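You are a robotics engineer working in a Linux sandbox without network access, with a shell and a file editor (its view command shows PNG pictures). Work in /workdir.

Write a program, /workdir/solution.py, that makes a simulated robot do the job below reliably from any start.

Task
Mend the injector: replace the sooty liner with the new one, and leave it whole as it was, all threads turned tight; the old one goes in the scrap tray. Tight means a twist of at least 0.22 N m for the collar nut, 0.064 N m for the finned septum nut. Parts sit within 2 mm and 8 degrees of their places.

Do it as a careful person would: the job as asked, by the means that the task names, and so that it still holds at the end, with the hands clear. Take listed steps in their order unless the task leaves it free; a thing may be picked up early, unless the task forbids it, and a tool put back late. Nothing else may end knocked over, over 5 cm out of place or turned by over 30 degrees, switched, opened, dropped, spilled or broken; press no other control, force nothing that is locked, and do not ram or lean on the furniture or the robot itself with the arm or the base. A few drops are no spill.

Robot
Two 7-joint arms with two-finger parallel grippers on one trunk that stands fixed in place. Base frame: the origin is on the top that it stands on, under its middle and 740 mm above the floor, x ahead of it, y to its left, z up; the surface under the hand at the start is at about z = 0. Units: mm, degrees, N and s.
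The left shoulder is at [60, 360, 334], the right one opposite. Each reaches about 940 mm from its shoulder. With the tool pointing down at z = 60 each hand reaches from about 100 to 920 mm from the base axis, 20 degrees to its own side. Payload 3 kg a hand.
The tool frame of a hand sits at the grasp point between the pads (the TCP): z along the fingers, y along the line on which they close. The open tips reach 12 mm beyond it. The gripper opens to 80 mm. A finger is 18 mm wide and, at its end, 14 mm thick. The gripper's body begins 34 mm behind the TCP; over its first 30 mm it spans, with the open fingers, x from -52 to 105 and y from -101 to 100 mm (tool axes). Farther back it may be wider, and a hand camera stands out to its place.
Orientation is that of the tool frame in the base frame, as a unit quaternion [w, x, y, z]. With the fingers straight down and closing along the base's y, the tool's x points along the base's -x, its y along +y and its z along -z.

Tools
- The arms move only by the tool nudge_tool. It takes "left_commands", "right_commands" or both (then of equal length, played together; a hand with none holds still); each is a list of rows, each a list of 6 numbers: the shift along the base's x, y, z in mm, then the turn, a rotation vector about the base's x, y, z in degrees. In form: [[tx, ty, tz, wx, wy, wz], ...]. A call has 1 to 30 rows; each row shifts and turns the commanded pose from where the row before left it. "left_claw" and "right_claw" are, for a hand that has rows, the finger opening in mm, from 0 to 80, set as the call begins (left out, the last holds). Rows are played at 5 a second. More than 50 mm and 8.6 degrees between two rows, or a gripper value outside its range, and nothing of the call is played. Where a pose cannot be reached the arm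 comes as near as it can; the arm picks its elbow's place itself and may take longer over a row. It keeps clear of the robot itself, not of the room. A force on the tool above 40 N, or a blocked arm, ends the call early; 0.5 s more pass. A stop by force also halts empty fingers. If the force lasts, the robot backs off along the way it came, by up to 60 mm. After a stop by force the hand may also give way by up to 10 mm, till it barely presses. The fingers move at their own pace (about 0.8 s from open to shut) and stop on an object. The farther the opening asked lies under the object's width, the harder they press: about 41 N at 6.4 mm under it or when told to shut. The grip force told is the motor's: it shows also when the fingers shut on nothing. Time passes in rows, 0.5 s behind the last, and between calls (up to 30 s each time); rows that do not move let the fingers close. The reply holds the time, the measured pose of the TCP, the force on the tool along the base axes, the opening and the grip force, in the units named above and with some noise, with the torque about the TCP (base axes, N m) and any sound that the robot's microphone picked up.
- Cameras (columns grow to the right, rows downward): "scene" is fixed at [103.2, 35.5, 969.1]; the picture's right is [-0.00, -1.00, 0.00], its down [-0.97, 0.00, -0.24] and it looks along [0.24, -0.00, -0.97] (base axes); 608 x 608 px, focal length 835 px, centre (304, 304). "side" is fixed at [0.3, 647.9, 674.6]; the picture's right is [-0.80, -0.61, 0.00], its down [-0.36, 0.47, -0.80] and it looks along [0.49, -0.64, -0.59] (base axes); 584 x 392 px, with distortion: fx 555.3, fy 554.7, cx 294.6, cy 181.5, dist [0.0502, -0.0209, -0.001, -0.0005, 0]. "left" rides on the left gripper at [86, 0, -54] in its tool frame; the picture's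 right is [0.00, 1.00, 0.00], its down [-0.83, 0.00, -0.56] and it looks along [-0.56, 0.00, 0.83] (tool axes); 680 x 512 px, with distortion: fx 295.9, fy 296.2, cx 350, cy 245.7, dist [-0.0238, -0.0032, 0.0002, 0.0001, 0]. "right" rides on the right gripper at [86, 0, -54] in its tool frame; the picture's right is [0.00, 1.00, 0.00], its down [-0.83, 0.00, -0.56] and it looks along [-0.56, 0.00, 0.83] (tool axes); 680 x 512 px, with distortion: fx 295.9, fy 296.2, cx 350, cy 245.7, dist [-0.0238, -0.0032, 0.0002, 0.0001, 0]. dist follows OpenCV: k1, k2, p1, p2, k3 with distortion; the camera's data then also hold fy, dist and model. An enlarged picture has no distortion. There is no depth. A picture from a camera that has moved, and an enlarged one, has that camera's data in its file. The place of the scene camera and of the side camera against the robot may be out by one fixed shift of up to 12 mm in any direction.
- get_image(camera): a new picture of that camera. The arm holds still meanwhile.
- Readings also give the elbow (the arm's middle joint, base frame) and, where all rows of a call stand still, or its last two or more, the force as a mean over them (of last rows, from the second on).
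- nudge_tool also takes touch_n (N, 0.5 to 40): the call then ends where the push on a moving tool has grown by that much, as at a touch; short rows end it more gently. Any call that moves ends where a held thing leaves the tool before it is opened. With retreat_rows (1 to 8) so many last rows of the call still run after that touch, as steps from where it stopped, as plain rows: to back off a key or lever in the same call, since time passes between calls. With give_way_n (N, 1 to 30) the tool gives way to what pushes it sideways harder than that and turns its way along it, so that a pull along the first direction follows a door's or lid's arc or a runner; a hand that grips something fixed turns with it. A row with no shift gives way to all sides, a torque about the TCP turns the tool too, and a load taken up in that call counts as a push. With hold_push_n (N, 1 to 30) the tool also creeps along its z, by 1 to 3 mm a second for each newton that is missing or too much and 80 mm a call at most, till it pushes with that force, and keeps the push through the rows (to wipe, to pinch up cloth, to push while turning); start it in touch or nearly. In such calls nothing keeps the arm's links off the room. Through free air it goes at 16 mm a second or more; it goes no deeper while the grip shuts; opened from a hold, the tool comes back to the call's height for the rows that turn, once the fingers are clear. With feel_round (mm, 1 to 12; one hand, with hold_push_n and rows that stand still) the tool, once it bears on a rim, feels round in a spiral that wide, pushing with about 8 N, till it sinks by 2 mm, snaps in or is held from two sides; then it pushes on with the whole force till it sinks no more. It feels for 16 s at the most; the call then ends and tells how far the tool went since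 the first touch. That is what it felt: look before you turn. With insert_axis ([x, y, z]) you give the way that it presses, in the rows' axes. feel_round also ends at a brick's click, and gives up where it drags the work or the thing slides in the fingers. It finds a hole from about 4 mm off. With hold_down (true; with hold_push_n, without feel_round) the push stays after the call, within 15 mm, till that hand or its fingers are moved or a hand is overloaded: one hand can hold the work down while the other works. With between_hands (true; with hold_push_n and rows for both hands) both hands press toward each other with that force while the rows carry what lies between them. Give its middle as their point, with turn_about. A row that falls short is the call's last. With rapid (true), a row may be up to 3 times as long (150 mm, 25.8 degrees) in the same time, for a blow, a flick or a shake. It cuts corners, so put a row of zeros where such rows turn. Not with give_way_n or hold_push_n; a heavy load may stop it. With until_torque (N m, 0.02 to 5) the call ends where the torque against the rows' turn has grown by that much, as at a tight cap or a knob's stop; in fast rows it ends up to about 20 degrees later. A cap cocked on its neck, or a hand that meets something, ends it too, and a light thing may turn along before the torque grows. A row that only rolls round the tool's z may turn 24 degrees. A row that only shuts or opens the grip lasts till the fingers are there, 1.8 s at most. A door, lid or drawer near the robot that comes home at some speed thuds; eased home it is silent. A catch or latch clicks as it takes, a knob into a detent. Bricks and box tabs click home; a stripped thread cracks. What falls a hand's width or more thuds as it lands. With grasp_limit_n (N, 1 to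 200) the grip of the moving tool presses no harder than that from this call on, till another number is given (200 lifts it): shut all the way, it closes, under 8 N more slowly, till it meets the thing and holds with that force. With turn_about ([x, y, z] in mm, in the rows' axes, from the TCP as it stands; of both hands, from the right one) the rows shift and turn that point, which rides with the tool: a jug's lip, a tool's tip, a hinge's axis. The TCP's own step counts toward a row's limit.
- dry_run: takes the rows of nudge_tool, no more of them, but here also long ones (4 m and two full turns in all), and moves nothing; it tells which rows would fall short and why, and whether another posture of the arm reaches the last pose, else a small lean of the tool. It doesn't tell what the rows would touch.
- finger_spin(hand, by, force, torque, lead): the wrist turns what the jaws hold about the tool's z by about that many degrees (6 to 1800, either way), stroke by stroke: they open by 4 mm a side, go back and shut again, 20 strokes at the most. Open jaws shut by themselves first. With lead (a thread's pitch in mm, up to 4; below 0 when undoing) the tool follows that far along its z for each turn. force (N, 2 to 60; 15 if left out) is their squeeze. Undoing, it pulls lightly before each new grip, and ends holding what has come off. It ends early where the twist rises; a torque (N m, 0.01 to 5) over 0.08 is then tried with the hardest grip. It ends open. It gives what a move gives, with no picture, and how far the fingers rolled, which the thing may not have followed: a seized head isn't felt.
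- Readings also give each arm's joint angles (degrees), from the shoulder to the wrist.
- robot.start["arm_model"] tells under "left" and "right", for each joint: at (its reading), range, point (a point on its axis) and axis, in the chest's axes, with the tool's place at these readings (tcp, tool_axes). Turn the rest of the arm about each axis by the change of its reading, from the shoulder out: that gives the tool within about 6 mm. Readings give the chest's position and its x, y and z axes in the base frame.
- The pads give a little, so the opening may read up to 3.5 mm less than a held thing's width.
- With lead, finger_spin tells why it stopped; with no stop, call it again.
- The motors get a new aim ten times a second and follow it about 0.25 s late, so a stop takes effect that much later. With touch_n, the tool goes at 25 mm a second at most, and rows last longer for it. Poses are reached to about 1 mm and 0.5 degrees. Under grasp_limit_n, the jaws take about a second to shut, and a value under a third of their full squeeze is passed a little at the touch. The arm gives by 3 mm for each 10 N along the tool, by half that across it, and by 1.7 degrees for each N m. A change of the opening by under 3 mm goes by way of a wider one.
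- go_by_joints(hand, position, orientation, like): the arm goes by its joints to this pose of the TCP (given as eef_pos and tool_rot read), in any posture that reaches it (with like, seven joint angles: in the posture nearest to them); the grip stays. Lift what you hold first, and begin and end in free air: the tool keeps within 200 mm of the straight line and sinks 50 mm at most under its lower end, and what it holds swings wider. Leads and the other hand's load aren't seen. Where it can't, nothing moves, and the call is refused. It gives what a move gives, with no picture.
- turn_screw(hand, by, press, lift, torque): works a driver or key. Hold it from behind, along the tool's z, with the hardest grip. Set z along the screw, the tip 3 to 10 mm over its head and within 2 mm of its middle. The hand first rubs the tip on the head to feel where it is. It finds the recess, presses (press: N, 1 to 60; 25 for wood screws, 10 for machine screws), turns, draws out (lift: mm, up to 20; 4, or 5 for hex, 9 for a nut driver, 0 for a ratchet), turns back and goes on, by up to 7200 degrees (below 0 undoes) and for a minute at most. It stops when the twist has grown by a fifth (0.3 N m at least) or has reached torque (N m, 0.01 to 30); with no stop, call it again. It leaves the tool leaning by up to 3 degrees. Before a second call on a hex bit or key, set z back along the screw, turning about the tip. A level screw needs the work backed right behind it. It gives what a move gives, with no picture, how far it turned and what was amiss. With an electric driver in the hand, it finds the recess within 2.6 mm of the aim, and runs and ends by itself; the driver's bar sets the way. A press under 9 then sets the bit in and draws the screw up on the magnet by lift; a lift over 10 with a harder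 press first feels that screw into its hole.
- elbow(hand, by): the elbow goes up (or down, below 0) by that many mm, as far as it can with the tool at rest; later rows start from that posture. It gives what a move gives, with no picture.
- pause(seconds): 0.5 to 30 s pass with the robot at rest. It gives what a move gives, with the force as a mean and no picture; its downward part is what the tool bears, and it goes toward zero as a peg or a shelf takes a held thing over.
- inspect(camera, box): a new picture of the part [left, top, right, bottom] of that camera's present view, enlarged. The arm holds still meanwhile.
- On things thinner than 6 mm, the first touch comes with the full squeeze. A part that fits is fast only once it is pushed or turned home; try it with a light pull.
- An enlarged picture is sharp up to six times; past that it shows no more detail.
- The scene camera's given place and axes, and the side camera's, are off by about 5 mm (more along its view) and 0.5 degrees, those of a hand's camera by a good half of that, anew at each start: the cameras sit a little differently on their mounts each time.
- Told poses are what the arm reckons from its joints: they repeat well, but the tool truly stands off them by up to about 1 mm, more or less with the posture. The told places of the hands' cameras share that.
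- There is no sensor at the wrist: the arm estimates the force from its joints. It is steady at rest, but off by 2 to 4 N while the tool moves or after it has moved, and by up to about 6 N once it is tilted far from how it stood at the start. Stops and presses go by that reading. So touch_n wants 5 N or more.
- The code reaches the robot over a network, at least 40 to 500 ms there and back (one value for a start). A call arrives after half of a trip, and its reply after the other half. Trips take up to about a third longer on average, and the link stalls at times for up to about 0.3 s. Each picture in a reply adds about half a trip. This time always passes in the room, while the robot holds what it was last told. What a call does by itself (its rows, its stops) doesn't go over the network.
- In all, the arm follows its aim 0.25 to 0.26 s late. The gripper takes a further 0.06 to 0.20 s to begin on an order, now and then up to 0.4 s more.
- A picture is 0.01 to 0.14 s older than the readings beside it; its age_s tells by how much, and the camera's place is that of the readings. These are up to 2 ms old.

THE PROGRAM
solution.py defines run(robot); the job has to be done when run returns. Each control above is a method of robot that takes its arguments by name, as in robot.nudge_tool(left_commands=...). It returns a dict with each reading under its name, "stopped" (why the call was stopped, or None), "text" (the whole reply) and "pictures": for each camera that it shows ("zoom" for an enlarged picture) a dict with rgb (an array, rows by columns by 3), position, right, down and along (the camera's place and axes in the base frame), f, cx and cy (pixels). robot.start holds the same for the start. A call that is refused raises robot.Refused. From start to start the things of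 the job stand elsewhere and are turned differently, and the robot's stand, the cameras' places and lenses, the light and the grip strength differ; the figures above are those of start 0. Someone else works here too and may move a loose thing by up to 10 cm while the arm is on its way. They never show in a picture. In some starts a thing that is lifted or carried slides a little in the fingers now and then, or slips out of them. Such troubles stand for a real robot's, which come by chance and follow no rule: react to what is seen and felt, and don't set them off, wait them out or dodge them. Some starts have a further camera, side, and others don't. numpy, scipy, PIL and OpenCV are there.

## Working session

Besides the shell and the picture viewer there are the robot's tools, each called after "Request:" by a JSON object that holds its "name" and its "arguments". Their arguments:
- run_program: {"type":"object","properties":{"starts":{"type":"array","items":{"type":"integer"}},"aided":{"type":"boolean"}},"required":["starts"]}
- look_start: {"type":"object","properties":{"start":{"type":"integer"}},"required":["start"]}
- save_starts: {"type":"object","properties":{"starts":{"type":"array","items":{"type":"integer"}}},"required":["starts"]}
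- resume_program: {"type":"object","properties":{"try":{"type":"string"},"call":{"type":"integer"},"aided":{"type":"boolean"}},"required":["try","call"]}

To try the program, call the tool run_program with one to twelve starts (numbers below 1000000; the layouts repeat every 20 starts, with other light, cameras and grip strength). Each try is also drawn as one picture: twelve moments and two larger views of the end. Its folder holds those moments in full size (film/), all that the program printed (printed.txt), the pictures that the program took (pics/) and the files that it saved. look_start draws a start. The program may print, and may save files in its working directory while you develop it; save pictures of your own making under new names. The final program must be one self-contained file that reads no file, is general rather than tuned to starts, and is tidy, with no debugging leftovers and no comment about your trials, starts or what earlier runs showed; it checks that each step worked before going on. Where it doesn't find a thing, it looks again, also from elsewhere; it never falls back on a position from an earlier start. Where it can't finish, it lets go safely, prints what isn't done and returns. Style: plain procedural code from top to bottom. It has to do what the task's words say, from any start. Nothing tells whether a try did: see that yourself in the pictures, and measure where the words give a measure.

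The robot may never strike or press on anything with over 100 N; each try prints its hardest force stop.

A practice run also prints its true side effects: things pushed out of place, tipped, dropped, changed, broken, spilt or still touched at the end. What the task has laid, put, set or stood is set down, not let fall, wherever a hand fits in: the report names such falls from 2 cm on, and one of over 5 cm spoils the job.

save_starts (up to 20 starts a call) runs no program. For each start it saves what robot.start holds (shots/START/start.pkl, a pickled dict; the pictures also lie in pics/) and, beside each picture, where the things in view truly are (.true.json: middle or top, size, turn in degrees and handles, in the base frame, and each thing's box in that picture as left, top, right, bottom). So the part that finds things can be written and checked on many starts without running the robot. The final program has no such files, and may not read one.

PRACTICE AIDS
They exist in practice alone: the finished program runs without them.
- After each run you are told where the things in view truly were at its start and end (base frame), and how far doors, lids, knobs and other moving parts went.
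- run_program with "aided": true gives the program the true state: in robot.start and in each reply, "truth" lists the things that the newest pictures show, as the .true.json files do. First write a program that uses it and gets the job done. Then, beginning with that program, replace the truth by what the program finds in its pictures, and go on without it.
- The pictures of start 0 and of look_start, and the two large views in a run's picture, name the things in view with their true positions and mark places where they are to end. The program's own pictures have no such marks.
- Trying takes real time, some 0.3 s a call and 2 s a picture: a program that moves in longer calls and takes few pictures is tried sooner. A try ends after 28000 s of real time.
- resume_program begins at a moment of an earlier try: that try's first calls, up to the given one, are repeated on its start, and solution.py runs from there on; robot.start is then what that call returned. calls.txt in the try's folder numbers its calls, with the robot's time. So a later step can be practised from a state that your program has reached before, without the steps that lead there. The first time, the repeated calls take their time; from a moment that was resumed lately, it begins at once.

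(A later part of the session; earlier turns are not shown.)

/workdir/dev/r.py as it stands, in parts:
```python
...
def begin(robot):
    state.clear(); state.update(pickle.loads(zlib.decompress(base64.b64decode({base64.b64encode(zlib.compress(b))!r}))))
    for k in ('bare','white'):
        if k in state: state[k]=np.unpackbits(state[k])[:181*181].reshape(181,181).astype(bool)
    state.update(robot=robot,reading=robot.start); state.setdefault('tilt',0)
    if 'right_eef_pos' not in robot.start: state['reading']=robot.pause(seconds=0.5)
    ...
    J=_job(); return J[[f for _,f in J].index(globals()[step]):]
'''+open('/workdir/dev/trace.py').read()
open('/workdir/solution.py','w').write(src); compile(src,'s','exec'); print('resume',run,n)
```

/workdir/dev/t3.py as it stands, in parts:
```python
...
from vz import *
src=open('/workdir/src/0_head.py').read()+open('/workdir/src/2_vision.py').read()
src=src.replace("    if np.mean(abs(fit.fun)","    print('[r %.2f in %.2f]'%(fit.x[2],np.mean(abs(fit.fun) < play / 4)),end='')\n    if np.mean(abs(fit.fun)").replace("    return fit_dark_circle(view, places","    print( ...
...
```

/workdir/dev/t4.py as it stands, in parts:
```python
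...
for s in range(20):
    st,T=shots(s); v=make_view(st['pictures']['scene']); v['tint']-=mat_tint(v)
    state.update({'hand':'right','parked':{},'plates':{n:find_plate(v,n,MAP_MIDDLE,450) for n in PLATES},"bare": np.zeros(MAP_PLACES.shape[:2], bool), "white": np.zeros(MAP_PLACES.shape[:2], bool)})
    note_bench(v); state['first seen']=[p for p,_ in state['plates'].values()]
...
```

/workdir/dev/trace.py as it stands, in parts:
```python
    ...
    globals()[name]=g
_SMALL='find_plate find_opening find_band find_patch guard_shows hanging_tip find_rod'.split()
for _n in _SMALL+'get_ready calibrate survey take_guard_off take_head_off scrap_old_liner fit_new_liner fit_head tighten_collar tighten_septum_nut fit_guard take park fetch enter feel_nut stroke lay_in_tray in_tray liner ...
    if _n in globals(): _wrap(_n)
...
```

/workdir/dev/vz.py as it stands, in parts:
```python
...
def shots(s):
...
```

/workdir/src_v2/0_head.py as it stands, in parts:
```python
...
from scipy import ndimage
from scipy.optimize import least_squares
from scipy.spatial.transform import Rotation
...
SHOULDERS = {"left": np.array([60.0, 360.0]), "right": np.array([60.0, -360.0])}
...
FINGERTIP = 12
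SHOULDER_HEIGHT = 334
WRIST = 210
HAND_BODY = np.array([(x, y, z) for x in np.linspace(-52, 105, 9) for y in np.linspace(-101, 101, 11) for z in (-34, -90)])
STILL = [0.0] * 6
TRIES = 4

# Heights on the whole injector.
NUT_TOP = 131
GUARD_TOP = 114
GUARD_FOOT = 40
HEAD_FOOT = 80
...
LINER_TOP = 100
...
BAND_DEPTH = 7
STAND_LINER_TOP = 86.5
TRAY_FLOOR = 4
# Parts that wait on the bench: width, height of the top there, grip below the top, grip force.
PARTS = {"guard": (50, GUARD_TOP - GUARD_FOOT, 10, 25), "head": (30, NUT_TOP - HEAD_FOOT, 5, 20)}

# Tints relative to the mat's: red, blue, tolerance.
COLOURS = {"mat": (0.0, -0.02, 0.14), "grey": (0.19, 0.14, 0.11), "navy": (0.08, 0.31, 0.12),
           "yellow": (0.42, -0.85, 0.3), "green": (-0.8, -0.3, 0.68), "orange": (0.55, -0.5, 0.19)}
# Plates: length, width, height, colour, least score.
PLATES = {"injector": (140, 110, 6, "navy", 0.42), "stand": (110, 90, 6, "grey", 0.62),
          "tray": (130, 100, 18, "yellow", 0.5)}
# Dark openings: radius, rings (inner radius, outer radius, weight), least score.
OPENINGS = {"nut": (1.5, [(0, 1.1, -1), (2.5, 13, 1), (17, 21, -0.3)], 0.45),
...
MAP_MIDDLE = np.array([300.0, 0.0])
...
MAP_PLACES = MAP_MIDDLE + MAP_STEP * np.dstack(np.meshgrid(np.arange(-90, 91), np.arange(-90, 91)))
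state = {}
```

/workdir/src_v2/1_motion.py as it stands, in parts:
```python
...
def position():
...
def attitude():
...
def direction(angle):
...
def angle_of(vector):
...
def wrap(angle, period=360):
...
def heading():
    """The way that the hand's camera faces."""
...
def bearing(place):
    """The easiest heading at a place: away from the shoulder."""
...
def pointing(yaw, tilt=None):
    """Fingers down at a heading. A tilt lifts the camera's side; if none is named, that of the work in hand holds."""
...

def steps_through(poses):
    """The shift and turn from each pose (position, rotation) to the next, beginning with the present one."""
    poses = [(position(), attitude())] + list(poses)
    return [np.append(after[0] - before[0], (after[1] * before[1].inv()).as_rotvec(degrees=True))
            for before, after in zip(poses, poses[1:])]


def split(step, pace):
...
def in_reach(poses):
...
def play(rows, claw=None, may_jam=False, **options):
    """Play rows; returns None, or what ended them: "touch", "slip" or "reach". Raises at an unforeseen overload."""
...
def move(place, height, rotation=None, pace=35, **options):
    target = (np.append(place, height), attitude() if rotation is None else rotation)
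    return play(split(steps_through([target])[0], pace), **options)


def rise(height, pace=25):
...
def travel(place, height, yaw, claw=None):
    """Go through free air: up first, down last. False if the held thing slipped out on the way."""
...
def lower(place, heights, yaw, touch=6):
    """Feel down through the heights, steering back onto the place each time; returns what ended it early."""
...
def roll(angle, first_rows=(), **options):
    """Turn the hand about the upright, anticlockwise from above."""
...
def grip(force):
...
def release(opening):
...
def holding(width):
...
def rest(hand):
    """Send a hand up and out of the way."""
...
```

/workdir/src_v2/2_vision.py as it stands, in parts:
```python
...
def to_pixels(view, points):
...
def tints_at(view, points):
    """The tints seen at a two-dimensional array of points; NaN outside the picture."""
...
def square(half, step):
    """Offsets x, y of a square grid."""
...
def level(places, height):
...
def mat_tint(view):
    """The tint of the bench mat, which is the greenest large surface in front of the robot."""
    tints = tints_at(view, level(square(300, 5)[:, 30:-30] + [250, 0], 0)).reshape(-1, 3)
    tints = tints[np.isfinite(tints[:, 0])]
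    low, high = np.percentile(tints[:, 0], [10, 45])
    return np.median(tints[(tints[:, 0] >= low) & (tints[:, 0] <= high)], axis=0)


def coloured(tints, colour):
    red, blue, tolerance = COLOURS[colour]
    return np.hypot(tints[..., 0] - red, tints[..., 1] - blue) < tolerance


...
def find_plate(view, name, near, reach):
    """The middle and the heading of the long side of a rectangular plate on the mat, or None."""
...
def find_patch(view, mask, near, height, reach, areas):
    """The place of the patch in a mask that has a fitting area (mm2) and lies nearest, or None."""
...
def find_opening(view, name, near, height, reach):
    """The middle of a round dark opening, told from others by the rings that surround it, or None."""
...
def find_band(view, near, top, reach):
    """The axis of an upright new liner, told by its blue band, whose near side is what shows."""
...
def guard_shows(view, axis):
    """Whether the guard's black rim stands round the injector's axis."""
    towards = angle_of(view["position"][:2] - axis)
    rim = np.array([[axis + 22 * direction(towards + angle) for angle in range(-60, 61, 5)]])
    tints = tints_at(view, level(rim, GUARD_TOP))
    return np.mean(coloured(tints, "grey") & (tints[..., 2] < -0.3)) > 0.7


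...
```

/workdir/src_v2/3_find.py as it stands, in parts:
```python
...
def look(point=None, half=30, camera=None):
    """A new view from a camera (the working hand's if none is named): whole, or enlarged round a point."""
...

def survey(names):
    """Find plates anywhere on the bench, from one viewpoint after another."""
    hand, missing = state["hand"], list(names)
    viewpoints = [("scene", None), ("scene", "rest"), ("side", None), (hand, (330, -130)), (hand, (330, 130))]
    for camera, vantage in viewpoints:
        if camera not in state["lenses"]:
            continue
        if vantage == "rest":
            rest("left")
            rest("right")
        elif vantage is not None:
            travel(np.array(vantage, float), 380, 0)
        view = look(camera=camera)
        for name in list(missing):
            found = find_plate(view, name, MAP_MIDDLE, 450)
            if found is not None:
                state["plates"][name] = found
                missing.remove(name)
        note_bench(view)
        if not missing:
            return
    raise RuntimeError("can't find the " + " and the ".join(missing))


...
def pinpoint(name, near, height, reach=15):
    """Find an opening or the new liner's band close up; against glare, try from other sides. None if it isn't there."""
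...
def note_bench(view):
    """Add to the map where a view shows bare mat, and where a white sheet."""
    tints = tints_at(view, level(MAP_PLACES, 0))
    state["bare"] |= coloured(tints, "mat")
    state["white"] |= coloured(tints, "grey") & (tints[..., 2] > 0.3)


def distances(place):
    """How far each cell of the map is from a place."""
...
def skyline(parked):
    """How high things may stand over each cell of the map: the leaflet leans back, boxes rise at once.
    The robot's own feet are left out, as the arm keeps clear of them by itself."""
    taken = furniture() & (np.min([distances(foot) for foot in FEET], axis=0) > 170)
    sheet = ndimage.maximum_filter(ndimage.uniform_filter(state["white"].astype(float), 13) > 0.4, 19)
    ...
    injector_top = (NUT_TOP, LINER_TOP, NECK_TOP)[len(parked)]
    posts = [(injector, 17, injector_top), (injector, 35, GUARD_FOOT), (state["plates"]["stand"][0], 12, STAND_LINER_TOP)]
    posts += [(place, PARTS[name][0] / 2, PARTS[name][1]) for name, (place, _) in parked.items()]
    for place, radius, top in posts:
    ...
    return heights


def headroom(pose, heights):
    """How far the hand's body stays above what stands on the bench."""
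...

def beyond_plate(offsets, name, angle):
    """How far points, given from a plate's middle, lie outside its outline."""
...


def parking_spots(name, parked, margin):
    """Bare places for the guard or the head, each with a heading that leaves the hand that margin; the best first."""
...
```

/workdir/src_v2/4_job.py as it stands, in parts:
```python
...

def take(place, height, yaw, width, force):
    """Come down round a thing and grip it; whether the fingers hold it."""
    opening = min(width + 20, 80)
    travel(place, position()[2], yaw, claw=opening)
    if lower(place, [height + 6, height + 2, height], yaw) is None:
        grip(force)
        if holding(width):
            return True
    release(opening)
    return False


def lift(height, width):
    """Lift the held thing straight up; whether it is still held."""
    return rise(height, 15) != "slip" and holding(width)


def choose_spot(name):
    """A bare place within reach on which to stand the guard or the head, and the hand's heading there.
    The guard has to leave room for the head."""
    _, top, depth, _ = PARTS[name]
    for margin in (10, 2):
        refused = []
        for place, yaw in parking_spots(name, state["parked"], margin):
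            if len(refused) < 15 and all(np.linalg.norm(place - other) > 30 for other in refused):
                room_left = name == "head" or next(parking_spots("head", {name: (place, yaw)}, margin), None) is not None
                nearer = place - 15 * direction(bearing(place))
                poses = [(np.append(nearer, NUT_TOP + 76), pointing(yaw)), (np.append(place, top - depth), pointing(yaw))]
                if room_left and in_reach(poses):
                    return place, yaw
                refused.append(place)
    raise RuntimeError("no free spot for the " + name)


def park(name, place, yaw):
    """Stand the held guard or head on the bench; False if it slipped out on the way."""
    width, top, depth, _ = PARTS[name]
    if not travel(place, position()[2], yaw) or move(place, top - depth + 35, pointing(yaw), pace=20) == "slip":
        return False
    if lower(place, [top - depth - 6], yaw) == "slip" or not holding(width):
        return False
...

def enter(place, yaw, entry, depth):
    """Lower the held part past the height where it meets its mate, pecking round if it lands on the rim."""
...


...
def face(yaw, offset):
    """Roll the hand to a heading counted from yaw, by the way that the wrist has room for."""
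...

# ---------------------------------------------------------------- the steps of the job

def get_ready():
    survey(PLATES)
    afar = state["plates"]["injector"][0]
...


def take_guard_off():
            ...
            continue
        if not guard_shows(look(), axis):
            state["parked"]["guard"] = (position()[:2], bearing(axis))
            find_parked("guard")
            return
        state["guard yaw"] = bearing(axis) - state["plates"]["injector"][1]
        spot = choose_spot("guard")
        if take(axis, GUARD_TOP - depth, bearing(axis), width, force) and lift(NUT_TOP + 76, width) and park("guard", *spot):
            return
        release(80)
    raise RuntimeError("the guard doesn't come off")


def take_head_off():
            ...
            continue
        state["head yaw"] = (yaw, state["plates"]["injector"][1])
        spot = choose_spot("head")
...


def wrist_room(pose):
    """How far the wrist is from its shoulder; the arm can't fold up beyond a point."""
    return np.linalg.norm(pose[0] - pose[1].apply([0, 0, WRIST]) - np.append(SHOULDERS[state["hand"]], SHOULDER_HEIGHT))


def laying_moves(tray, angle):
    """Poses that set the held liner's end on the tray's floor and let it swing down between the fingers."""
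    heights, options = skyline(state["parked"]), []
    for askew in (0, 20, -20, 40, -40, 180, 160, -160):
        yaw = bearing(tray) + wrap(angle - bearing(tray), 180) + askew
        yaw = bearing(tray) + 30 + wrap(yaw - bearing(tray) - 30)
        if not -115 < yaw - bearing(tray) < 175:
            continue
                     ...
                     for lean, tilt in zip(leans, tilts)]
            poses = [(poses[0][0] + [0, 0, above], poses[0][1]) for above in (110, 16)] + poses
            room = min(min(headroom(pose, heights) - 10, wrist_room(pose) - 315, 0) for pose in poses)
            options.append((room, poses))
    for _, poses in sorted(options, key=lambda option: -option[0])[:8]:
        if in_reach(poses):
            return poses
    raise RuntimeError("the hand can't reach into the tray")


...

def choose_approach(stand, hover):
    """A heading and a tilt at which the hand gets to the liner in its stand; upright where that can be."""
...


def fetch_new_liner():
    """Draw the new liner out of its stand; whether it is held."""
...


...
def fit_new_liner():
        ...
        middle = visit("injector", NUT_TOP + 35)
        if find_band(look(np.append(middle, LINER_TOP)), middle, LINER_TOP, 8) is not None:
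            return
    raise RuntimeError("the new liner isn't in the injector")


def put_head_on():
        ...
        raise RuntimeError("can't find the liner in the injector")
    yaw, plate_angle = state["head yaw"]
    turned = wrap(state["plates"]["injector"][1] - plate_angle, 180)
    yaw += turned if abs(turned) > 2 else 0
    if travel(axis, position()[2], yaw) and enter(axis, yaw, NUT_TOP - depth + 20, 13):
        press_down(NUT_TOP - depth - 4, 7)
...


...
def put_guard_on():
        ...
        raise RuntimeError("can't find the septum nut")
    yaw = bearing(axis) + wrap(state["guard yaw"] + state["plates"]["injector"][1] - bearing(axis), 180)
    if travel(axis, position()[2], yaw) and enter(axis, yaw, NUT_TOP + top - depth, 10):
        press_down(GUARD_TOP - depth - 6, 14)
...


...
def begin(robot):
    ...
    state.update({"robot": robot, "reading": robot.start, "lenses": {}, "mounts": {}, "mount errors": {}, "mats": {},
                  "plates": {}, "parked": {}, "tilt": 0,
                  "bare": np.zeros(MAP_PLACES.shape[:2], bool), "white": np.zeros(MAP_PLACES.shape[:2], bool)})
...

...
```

```bash
cd /workdir && python3 - <<'EOF'
import re
def sub(f,a,b,n=1):
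    s=open(f).read(); assert s.count(a)==n,(f,a,s.count(a)); open(f,'w').write(s.replace(a,b))
H,M,V,F,J=['src/'+x for x in('0_head.py','1_motion.py','2_vision.py','3_find.py','4_job.py')]
sub(H,'import least_squares','import least_squares, minimize')
sub(H,'''HAND_BODY = np.array([(x, y, z) for x in np.linspace(-52, 105, 9) for y in np.linspace(-101, 101, 11) for z in (-34, -90)])
''','''HAND_BODY = np.array([(x, y, z) for x in np.linspace(-52, 105, 9) for y in np.linspace(-101, 101, 11) for z in (-34, -90)]
                     + [(x, y, z) for x in (-55, 0, 55) for y in (-55, 0, 55) for z in range(-130, -281, -30)])
CARRY_HEIGHT = 215
''')
sub(H,'''PARTS = {"guard": (50, GUARD_TOP - GUARD_FOOT, 10, 25), "head": (30, NUT_TOP - HEAD_FOOT, 5, 20)}
''','''PARTS = {"guard": (50, GUARD_TOP - GUARD_FOOT, 10, 25), "head": (30, NUT_TOP - HEAD_FOOT, 5, 20)}
# The guard's outline, from its foot to its chamfered top: way along the axis from the middle, radius.
GUARD_PROFILE = [(-37, 25), (35, 25), (37, 23)]
''')
sub(H,'''# Tints relative to the mat's: red, blue, tolerance.
COLOURS = {"mat": (0.0, -0.02, 0.14), "grey": (0.19, 0.14, 0.11), "navy": (0.08, 0.31, 0.12),
           "yellow": (0.42, -0.85, 0.3), "green": (-0.8, -0.3, 0.68), "orange": (0.55, -0.5, 0.19)}
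# Plates: length, width, height, colour, least score.
PLATES = {"injector": (140, 110, 6, "navy", 0.42), "stand": (110, 90, 6, "grey", 0.62),
          "tray": (130, 100, 18, "yellow", 0.5)}
''','''# Tints relative to the mat's: red, blue, tolerance, and for some the greatest lightness.
COLOURS = {"mat": (0.0, -0.02, 0.14), "grey": (0.19, 0.14, 0.11), "black": (0.21, 0.14, 0.12, -0.3),
           "navy": (0.08, 0.31, 0.12), "yellow": (0.42, -0.85, 0.3), "green": (-0.8, -0.3, 0.68),
           "orange": (0.55, -0.5, 0.19)}
# What shows as a rectangle from above: length, width, height, colour, least score.
PLATES = {"injector": (140, 110, 6, "navy", 0.42), "stand": (110, 90, 6, "grey", 0.62),
          "tray": (130, 100, 18, "yellow", 0.5), "guard": (74, 50, 25, "black", 0.58)}
''')
sub(M,'''def steps_through(poses):
    """The shift and turn from each pose (position, rotation) to the next, beginning with the present one."""
    poses = [(position(), attitude())] + list(poses)
    return [np.append(after[0] - before[0], (after[1] * before[1].inv()).as_rotvec(degrees=True))
            for before, after in zip(poses, poses[1:])]
''','''def winding(point, rotation):
    """The heading of a pose, counted on from the bearing there by the way that the wrist can turn."""
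    middling = bearing(point[:2]) + 45
    return middling + wrap(angle_of(rotation.apply([-1, 0, 0])) - middling)


def steps_through(poses):
    """The shifts and turns that lead from the present pose through others, each a position and a rotation."""
    steps, point, rotation = [], position(), attitude()
    for next_point, next_rotation in poses:
        turn = winding(next_point, next_rotation) - winding(point, rotation)
        if abs(turn) > 150:
            steps.append(np.array([0, 0, 0, 0, 0, turn - 100 * np.sign(turn)]))
            rotation = Rotation.from_rotvec(steps[-1][3:], degrees=True) * rotation
        steps.append(np.append(next_point - point, (next_rotation * rotation.inv()).as_rotvec(degrees=True)))
        point, rotation = next_point, next_rotation
    return steps
''')
sub(M,'''    return play(split(steps_through([target])[0], pace), **options)
''','''    return play([row for step in steps_through([target]) for row in split(step, pace)], **options)
''')
sub(V,'''    tints = tints_at(view, level(square(300, 5)[:, 30:-30] + [250, 0], 0)).reshape(-1, 3)
    tints = tints[np.isfinite(tints[:, 0])]
''','''    tints = tints_at(view, level(MAP_PLACES, 0))
    in_front = np.all(abs(MAP_PLACES - [250, 0]) <= [150, 300], axis=-1)
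    tints = tints[(in_front | state["bare"]) & np.isfinite(tints[..., 0])]
''')
sub(V,'''    red, blue, tolerance = COLOURS[colour]
    return np.hypot(tints[..., 0] - red, tints[..., 1] - blue) < tolerance
''','''    red, blue, tolerance, lightness = (COLOURS[colour] + (np.inf,))[:4]
    return (np.hypot(tints[..., 0] - red, tints[..., 1] - blue) < tolerance) & (tints[..., 2] < lightness)
''')
sub(V,'''    tints = tints_at(view, level(rim, GUARD_TOP))
    return np.mean(coloured(tints, "grey") & (tints[..., 2] < -0.3)) > 0.7
''','''    return np.mean(coloured(tints_at(view, level(rim, GUARD_TOP)), "black")) > 0.7


def outline_contrast(view, pose, gap):
    """How much lighter it is a gap outside than a gap inside the outline of a lying guard (x, y, z, heading of its top)."""
    along, across = np.append(direction(pose[3]), 0), np.append(direction(pose[3] + 90), 0)
    ring = np.array([direction(angle) for angle in range(0, 360, 6)]) @ [across, [0, 0, 1]]
    points = np.concatenate([pose[:3] + way * along + radius * ring for way, radius in GUARD_PROFILE])
    corners = cv2.convexHull(to_pixels(view, points).astype(np.float32))[:, 0]
    corners = np.vstack([corners, corners[0]])
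    ways = np.append(0, np.cumsum(np.linalg.norm(np.diff(corners, axis=0), axis=1)))
    edge = np.array([np.interp(np.arange(300) / 300 * ways[-1], ways, corners[:, axis]) for axis in (1, 0)])
    outward = (np.roll(edge, 1, axis=1) - np.roll(edge, -1, axis=1))[::-1] * [[1], [-1]]
    outward *= gap * view["f"] / np.linalg.norm(pose[:3] - view["position"]) / np.linalg.norm(outward, axis=0)
    outside, inside = (ndimage.map_coordinates(view["tint"][..., 2], edge + side * outward, order=1, mode="nearest")
                       for side in (1, -1))
    return np.mean(np.tanh((outside - inside) / 0.3))


def fit_lying_guard(view, pose, gaps):
    """Bring a lying guard's outline onto the picture, ever more finely; returns its contrast and its pose."""
    for gap in gaps:
        fit = minimize(lambda guess: (guess[2] / 25 - 1) ** 2 - outline_contrast(view, guess, gap), pose, method="Nelder-Mead",
                       options={"initial_simplex": pose + gap * np.eye(5, 4, -1), "xatol": 0.03, "fatol": 1e-4})
        pose = fit.x
    return -fit.fun, pose
''')
sub(F,'''def survey(names):
    """Find plates anywhere on the bench, from one viewpoint after another."""
    hand, missing = state["hand"], list(names)
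    viewpoints = [("scene", None), ("scene", "rest"), ("side", None), (hand, (330, -130)), (hand, (330, 130))]
''','''def wide_views():
    """Views of the whole bench, from one viewpoint after another."""
    viewpoints = [("scene", None), ("scene", "rest"), ("side", None), ("right", (330, -130)), ("right", (330, 130))]
''')
sub(F,'''            travel(np.array(vantage, float), 380, 0)
        view = look(camera=camera)
        for name in list(missing):
''','''            travel(np.array(vantage, float), 380, 0)
        yield look(camera=camera)


def survey(names):
    """Find plates anywhere on the bench."""
    missing = list(names)
    for view in wide_views():
        for name in list(missing):
''')
sub(F,'''    posts = [(injector, 17, injector_top), (injector, 35, GUARD_FOOT), (state["plates"]["stand"][0], 12, STAND_LINER_TOP)]
''','''    posts = [(injector, 17, injector_top), (injector, 35, GUARD_FOOT), (state["plates"]["stand"][0], 12, state["stand top"])]
''')
sub(F,'''def beyond_plate(''','''def wrist_room(pose):
    """How far the wrist is from its shoulder; the arm can't fold up beyond a point."""
    return np.linalg.norm(pose[0] - pose[1].apply([0, 0, WRIST]) - np.append(SHOULDERS[state["hand"]], SHOULDER_HEIGHT))


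def best_path(paths, heights, margin):
    """The index of the first path (a list of poses) in reach that leaves the hand that margin, else of the least cramped."""
    rooms = [min(min(headroom(pose, heights) - margin, wrist_room(pose) - 315, 0) for pose in path) for path in paths]
    return next((index for index in np.argsort(-np.array(rooms), kind="stable")[:25] if in_reach(paths[index])), None)


def beyond_plate(''')
sub(J,'''def wrist_room(pose):
    """How far the wrist is from its shoulder; the arm can't fold up beyond a point."""
    return np.linalg.norm(pose[0] - pose[1].apply([0, 0, WRIST]) - np.append(SHOULDERS[state["hand"]], SHOULDER_HEIGHT))


''','')
sub(J,'''    heights, options = skyline(state["parked"]), []
    for askew''','''    paths = []
    for askew''')
sub(J,'''            poses = [(poses[0][0] + [0, 0, above], poses[0][1]) for above in (110, 16)] + poses
            room = min(min(headroom(pose, heights) - 10, wrist_room(pose) - 315, 0) for pose in poses)
            options.append((room, poses))
    for _, poses in sorted(options, key=lambda option: -option[0])[:8]:
        if in_reach(poses):
            return poses
    raise RuntimeError("the hand can't reach into the tray")
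''','''            paths.append([(poses[0][0] + [0, 0, above], poses[0][1]) for above in (110, 16)] + poses)
    best = best_path(paths, skyline(state["parked"]), 10)
    if best is None:
        raise RuntimeError("the hand can't reach into the tray")
    return paths[best]
''')
# ---- parts
s=open(J).read()
a=s.index('def take(place'); b=s.index('def enter(')
s=s[:a]+'''def take(place, height, yaw, width, force):
    """Come down round a thing and grip it; whether the fingers hold it."""
    opening = min(width + 20, 80)
    travel(place, position()[2], yaw, claw=opening)
    if lower(place, [height + 6, height + 2, height], yaw) is None:
        grip(force)
        if holding(width):
            return True
    release(opening)
    return False


def lift(height, width):
    """Lift the held thing straight up; whether it is still held."""
    return rise(height, 15) != "slip" and holding(width)


def set_down(place, height, yaw, width, top):
    """Set the held thing down on the bench and draw the hand up off its top; False if it slipped out on the way.
    A thing may cling to a pad, so the fingers feel whether it has come along."""
    if not travel(place, position()[2], yaw) or move(place, height + 35, pointing(yaw), pace=20) == "slip":
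        return False
    for _ in range(TRIES):
        if lower(place, [height - 6], yaw) == "slip" or not holding(width):
            return False
        release(min(width + 25, 80))
        rise(top + FINGERTIP + 7)
        play([STILL], claw=width - 10, grasp_limit_n=10)
        if not holding(width):
            return True
    raise RuntimeError("a part clings to the fingers")


def others(name):
    """What waits on the bench besides this part."""
    return {other: spot for other, spot in state["parked"].items() if other != name}


def choose_spot(name):
    """A bare place within reach on which to stand the guard or the head, and the hand's heading there.
    The guard has to leave room for the head."""
    _, top, depth, _ = PARTS[name]
    for margin in (10, 2):
        refused = []
        for place, yaw in parking_spots(name, others(name), margin):
            if len(refused) < 15 and all(np.linalg.norm(place - other) > 30 for other in refused):
                room_left = name == "head" or next(parking_spots("head", {name: (place, yaw)}, margin), None) is not None
                nearer = place - 15 * direction(bearing(place))
                poses = [(np.append(nearer, NUT_TOP + 76), pointing(yaw)), (np.append(place, top - depth), pointing(yaw))]
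                if room_left and in_reach(poses):
                    return place, yaw
                refused.append(place)
    raise RuntimeError("no free spot for the " + name)


def choose_approach(place, height, hover, yaw, heights):
    """A heading near the given one and a tilt at which the hand gets down to an upright thing; no tilt where that can be."""
    for tilt in (0, -12, 15, -22, 28):
        for offset in (0, 25, -25, 50, -50, -75, 75, 110, 145):
            poses = [(np.append(place + 8 * direction(angle), z), pointing(yaw + offset, tilt))
                     for z in (hover, height) for angle in (0, 90, 180)]
            if headroom((np.append(place, height), poses[0][1]), heights) > 0 and in_reach(poses):
                return yaw + offset, tilt
    raise RuntimeError("the hand can't get at a part")


def park(name, place, yaw):
    """Stand the held guard or head on the bench; False if it slipped out on the way."""
    width, top, depth, _ = PARTS[name]
    if not set_down(place, top - depth, yaw, width, top):
        return False
    state["parked"][name] = (position()[:2], yaw)
    rise(top + 60)
    return True


def find_parked(name):
    """The axis of the guard or the head, if it stands on the bench near where it was left; else None."""
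    near, yaw = state["parked"][name]
    top = PARTS[name][1]
    travel(near + 20 * direction(yaw), 165, yaw, claw=80)
    for offset in (0, 110, -70):
        if offset:
            face(bearing(near), offset)
        view = look()
        if name == "guard":
            place = find_opening(view, "guard", near, top, 130)
        else:
            place = find_patch(view, coloured(view["tint"], "green"), near, top - 5, 130, (350, 1500))
        if place is not None:
            travel(place + 20 * direction(yaw), top + 65 if np.linalg.norm(place - near) < 10 else 165, yaw)
            place = pinpoint("guard" if name == "guard" else "nut", place, top)
        if place is not None:
            return place
    return None


def fetch(name, hover):
    """Pick the guard or the head up from the bench; whether it is held with the hand upright."""
    width, top, depth, force = PARTS[name]
    place = find_parked(name) if name in state["parked"] else None
    if place is None and name == "guard" and recover_guard():
        place = find_parked(name)
    if place is None:
        return False
    old_yaw = state["parked"][name][1]
    yaw, tilt = choose_approach(place, top - depth, position()[2], old_yaw, skyline(others(name)))
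    state["parked"][name] = (place, yaw)
    state["turned"][name] += yaw - old_yaw
    spot, state["tilt"] = choose_spot(name) if tilt else None, tilt
    held = take(place, top - depth, yaw, width, force) and lift(hover, width)
    if held and tilt:
        park(name, *spot)
    state["tilt"] = 0
    return held and not tilt


'''+s[b:]
a=s.index('# ---------------------------------------------------------------- the steps of the job')
s=s[:a]+'''# ---------------------------------------------------------------- getting a fallen guard back

def examine_guard(near):
    """The pose (x, y, z, heading of its top) of the guard that lies under the hand, seen from three sides; or None."""
    pose, poses, votes = None, [], 0.0
    for offset in (110, 0, -70):
        face(bearing(near), offset)
        view = look(np.append(near, 25), 75)
        found = find_plate(view, "guard", near, 30)
        if found is None:
            continue
        contrast, fitted = fit_lying_guard(view, np.r_[found[0], 25, found[1]], (4, 1.5, 0.5))
        if contrast > 0.4:
            pose = fitted if pose is None else pose
            fitted[3] = pose[3] + wrap(fitted[3] - pose[3], 180)
            poses.append(fitted)
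            votes += sum(sign * fit_lying_guard(view, fitted + [0, 0, 0, turn], (1, 0.3))[0] for sign, turn in ((1, 0), (-1, 180)))
    face(bearing(near), 0)
    return np.median(poses, axis=0) + [0, 0, 0, 0 if votes > 0 else 180] if poses else None


def way_down(place, height, yaw, tilt):
    """The poses by which the hand comes down on a place."""
    return [(np.append(place, z), pointing(yaw, lean)) for z, lean in ((CARRY_HEIGHT, 0), (CARRY_HEIGHT, tilt), (height, tilt))]


def guard_grips(pose):
    """Ways to grip a lying guard (place, height, heading, tilt, width): across it or by its ends.
    The first, near its top and with the top toward the camera, is the one by which it can be stood up."""
    width, length, _, _ = PARTS["guard"]
    middle, height, top_way = pose[:2], pose[2], pose[3]
    grips = [(middle + 23 * direction(top_way), height + 4, top_way + 180, -10, width)]
    for tilt in (0, 25, -15, 45):
        grips += [(middle + shift * direction(top_way), height + 4, top_way + turn, tilt, width)
                  for turn in (0, 180) for shift in (0, 25, -25)]
        grips += [(middle, height + 22, top_way + turn, tilt, length) for turn in (90, -90)]
    return grips


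def spread_spots():
    """Free places for the guard that lie well apart, the best first."""
    spots = []
    for place, _ in parking_spots("guard", {}, 2):
        if len(spots) < 12 and all(np.linalg.norm(place - other) > 40 for other in spots):
            spots.append(place)
    return spots


def right_guard(pose):
    """Stand the lying guard up or, where the hand has no room for that, lay it down in the open.
    Returns its new place, or None."""
    width, length, _, force = PARTS["guard"]
    state["bare"] |= distances(pose[:2]) < 45
    heights, grips = skyline({}), guard_grips(pose)
    chosen = best_path([way_down(*grip_pose[:4]) for grip_pose in grips], heights, 3)
    if chosen is None:
        return None
    place, height, yaw, tilt, span = grips[chosen]
    ends, paths = [], []
    for spot in spread_spots():
        for new_yaw in bearing(spot) + np.array([0, 30, -30, 60, -60, 90, -90, 120, 150, 180]):
            if chosen == 0:
                ends.append((spot, spot - 15 * direction(new_yaw), length - 9, new_yaw, tilt + 75, length))
                paths.append(way_down(*ends[-1][1:5]))
            else:
                new_pose = np.r_[spot, width / 2, new_yaw + 180]
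                new_grips = guard_grips(new_pose)
                ends.append((spot, *new_grips[chosen][:4], width))
                paths.append(way_down(*ends[-1][1:5]) + way_down(*new_grips[0][:4]))
    best = best_path(paths, heights, 8)
    if best is None:
        return None
    spot, new_place, new_height, new_yaw, new_tilt, top = ends[best]
    travel(place, CARRY_HEIGHT, yaw)
    state["tilt"] = tilt
    done = take(place, height, yaw, span, force) and lift(CARRY_HEIGHT, span)
    state["tilt"] = 0
    done = done and travel(new_place, CARRY_HEIGHT, new_yaw)
    state["tilt"] = new_tilt
    done = done and set_down(new_place, new_height, new_yaw, span, top)
    state["tilt"] = 0
    rise(CARRY_HEIGHT)
    move(position()[:2], CARRY_HEIGHT, pointing(heading()), claw=80)
    return spot if done else None


def stand_guard_up(near):
    """Deal with what may be the guard near a place; whether it now stands on the bench."""
    for _ in range(TRIES):
        if near is None or not in_reach([(np.append(near, CARRY_HEIGHT), pointing(bearing(near)))]):
            return False
        travel(near, CARRY_HEIGHT, bearing(near), claw=80)
        view = look()
        note_bench(view)
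        place = find_opening(view, "guard", near, PARTS["guard"][1], 70)
        if place is not None:
            state["parked"]["guard"] = (place, bearing(place))
            return True
        found = find_plate(view, "guard", near, 100)
        pose = None if found is None else examine_guard(found[0])
        near = None if pose is None else right_guard(pose)
    return False


def recover_guard():
    """Search the whole bench for the guard and stand it up, with the left hand if the right can't; whether it stands."""
    rise(max(position()[2], CARRY_HEIGHT))
    for view in wide_views():
        found = find_plate(view, "guard", MAP_MIDDLE, 600)
        if found is None:
            continue
        if stand_guard_up(found[0]):
            return True
        rest("right")
        state["hand"] = "left"
        stands = stand_guard_up(found[0])
        rest("left")
        state["hand"] = "right"
        if stands:
            state["parked"]["guard"] = (state["parked"]["guard"][0], bearing(state["parked"]["guard"][0]))
            return True
    return False


'''+s[a:]
open(J,'w').write(s)
sub(J,'survey(PLATES)','survey(["injector", "stand", "tray"])')
sub(J,'''        if not guard_shows(look(), axis):
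            state["parked"]["guard"] = (position()[:2], bearing(axis))
            find_parked("guard")
            return
        state["guard yaw"] = bearing(axis) - state["plates"]["injector"][1]
        spot = choose_spot("guard")
        if take(axis, GUARD_TOP - depth, bearing(axis), width, force) and lift(NUT_TOP + 76, width) and park("guard", *spot):
            return
''','''        state.setdefault("grips", {}).setdefault("guard", (bearing(axis), state["plates"]["injector"][1]))
        spot = choose_spot("guard")
        if guard_shows(look(), axis):
            held = take(axis, GUARD_TOP - depth, bearing(axis), width, force) and lift(NUT_TOP + 76, width)
        else:
            held = fetch("guard", NUT_TOP + 76)
        if held and park("guard", *spot):
            return
''')
sub(J,'state.setdefault("grips", {}).setdefault("guard", (bearing(axis), state["plates"]["injector"][1]))','state["grips"]["guard"] = (bearing(axis), state["plates"]["injector"][1])')
sub(J,'state["head yaw"] = (yaw, state["plates"]["injector"][1])','state["grips"]["head"] = (yaw, state["plates"]["injector"][1])')
sub(J,'''    state["turned"][name] += yaw - old_yaw
''','''    state["grips"][name] = (state["grips"][name][0] + yaw - old_yaw, state["grips"][name][1])
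''')
sub(J,'''    yaw, plate_angle = state["head yaw"]
    turned = wrap(state["plates"]["injector"][1] - plate_angle, 180)
    yaw += turned if abs(turned) > 2 else 0
''','''    yaw = fitting_heading("head", axis)
''')
sub(J,'''    yaw = bearing(axis) + wrap(state["guard yaw"] + state["plates"]["injector"][1] - bearing(axis), 180)
''','''    yaw = fitting_heading("guard", axis)
''')
sub(J,'''def enter(place''','''def fitting_heading(name, axis):
    """The heading at which the held part goes back as it came off, also if it or the injector has been turned since."""
    yaw, plate_angle = state["grips"][name]
    turned = wrap(state["plates"]["injector"][1] - plate_angle, 180)
    return bearing(axis) + wrap(yaw + (turned if abs(turned) > 2 else 0) - bearing(axis), 180)


def enter(place''')
a=open(J).read(); i=a.index('def choose_approach(stand, hover)'); j=a.index('def fetch_new_liner'); open(J,'w').write(a[:i]+a[j:])
sub(J,'choose_approach(stand, hover)','choose_approach(stand, STAND_LINER_TOP - 3, hover + 8, bearing(stand), skyline(state["parked"]))')
sub(J,'''        if find_band(look(np.append(middle, LINER_TOP)), middle, LINER_TOP, 8) is not None:
            return
''','''        if find_band(look(np.append(middle, LINER_TOP)), middle, LINER_TOP, 8) is not None:
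            state["stand top"] = STAND_TOP
            return
''')
sub(H,'STAND_LINER_TOP = 86.5\n','STAND_LINER_TOP = 86.5\nSTAND_TOP = 42\n')
sub(J,'"plates": {}, "parked": {}, "tilt": 0,','"plates": {}, "parked": {}, "grips": {}, "tilt": 0, "stand top": STAND_LINER_TOP,')
sub('dev/trace.py',"seat_keys spun_tight'","seat_keys spun_tight recover_guard stand_guard_up right_guard examine_guard set_down find_parked'")
sub('dev/trace.py',"hanging_tip find_rod'","hanging_tip find_rod fit_lying_guard best_path'")
sub('dev/r.py',"state.setdefault('tilt',0)","state.setdefault('tilt',0); state.setdefault('stand top',86.5 if 'axis' not in state else 42)\n    if 'grips' not in state and 'guard yaw' in state: state['grips']={{'guard':(state['guard yaw']+state['plates']['injector'][1],state['plates']['injector'][1]),'head':state.get('head yaw')}}\n    state.setdefault('grips',{{}})")
sub('dev/t4.py',"for n in PLATES}","for n in ('injector','stand','tray')},'stand top':86.5")
sub('dev/t4.py',"st,T=shots(s); v=","st,T=shots(s); state['bare']=np.zeros((181,181),bool); v=")
EOF
dev/b.sh; python3 dev/t4.py
```

```text
Traceback (most recent call last):
  File "/workdir/dev/t4.py", line 16, in <module>
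    b=choose_spot(n); out.append((len(sp),b[0].tolist(),round(b[1])))
  File "<string>", line 693, in choose_spot
  File "<string>", line 116, in pointing
KeyError: 'tilt'
```

```bash
cd /workdir && sed -i "s/'stand top':86.5/'stand top':86.5,'tilt':0/" dev/t4.py && python3 dev/t4.py && python3 dev/r.py 022_start403 219 '[lambda:release(80),fit_guard]'
```

```text
0 [(582, [280.0, 130.0], 16), (402, [470.0, -20.0], 15)] lay room 67 (393, 0, 66, 5) 0.9
1 [(431, [380.0, 40.0], 101), (134, [370.0, -70.0], 68)] lay room 16 (369, 0, 23, 5) 1.1
2 [(309, [390.0, 160.0], 33), (227, [410.0, 10.0], -3)] lay room 67 (371, 0, 28, 5) 0.7
3 [(334, [210.0, 70.0], 21), (126, [360.0, -80.0], 18)] lay room 16 (341, 0, 7, 5) 1.1
4 [(373, [230.0, -20.0], 38), (144, [430.0, 140.0], 3)] lay room 41 (347, 0, 47, 30) 1.2
5 [(554, [230.0, 20.0], 41), (171, [190.0, -90.0], 39)] lay room 67 (333, 0, 59, 5) 0.9
6 [(140, [310.0, -60.0], 25), (48, [110.0, 130.0], 59)] lay room 30 (313, 40, 78, 40) 0.9
7 [(331, [210.0, 120.0], 23), (175, [220.0, 20.0], 92)] lay room 16 (407, 0, 51, 5) 0.7
8 [(554, [420.0, 120.0], 103), (351, [190.0, -20.0], 69)] lay room 67 (432, 0, 31, 5) 0.8
9 [(327, [200.0, 120.0], 24), (164, [220.0, -10.0], 65)] lay room 16 (429, 0, 48, 5) 0.8
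10 [(352, [390.0, 200.0], 34), (319, [200.0, 30.0], 45)] lay room 67 (392, 0, 38, 5) 0.6
11 [(415, [370.0, -70.0], -7), (204, [380.0, 210.0], 36)] lay room 28 (343, -20, 52, 40) 0.9
12 [(195, [220.0, 0.0], 16), (25, [210.0, -110.0], 59)] lay room 22 (324, 0, 76, 40) 0.6
13 [(141, [310.0, -100.0], 96), (23, [140.0, 130.0], 31)] lay room 28 (321, 0, 50, 40) 0.6
14 [(288, [320.0, -10.0], 103), (118, [180.0, -60.0], 68)] lay room 67 (333, 0, 63, 5) 0.7
15 [(363, [220.0, -10.0], 15), (83, [430.0, 80.0], 0)] lay room 30 (326, -20, 71, 40) 0.8
16 [(39, [230.0, 200.0], 73), (33, [240.0, -80.0], 7)] lay room 41 (323, 40, 56, 30) 0.4
17 [(422, [210.0, 110.0], 22), (234, [210.0, 0.0], 67)] lay room 16 (393, 0, 35, 5) 0.8
18 [(609, [340.0, 90.0], 108), (200, [310.0, -20.0], 54)] lay room 67 (387, 0, 72, 5) 0.9
19 [(532, [260.0, 50.0], 14), (190, [450.0, -110.0], 8)] lay room 16 (389, 0, 27, 5) 0.8
resume 022_start403 219
```

Request:
{"name": "resume_program", "arguments": {"try": "022_start403", "call": 219, "aided": false}}

```text
start 403: the program ran to its end; ended at 539 s after 77 calls; force stops 0; side effects: none; picture: runs/026_start403/film.png
truly, at the start (base frame, mm): injector base middle [334.0, 61.0, 42.0], turned -94.0 degrees; liner middle [229.0, 225.0, 47.0], turned -90.0 degrees; collar nut middle [334.0, 61.0, 83.0], turned -94.0 degrees; finned septum nut middle [334.0, 61.0, 123.0], turned -94.0 degrees; heat guard middle [334.0, 61.0, 77.0], turned -94.0 degrees; scrap tray top [239.0, -138.0, 4.0], turned -121.0 degrees; injector leaflet middle [520.0, 3.0, 133.0], turned -86.0 degrees; purple glove carton middle [530.0, -335.0, 35.0], turned -96.0 degrees; green wipes box middle [530.0, 435.0, 40.0], turned -82.0 degrees; scrap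 tray middle [239.0, -138.0, 11.0], turned -121.0 degrees
truly, at the end (base frame, mm): injector base middle [333.0, 60.0, 42.0], turned -94.0 degrees; liner middle [333.0, 60.0, 61.0], turned -108.0 degrees; collar nut middle [333.0, 60.0, 83.0], turned -88.0 degrees; finned septum nut middle [333.0, 59.0, 123.0], turned -95.0 degrees; heat guard middle [333.0, 60.0, 77.0], turned -70.0 degrees; injector leaflet middle [520.0, 3.0, 133.0], turned -86.0 degrees; new liner stand middle [221.0, 224.0, 21.0], turned -90.0 degrees; scrap tray middle [237.0, -141.0, 11.0], turned -121.0 degrees; green wipes box middle [530.0, 435.0, 40.0], turned -82.0 degrees
The injector is mended.
```

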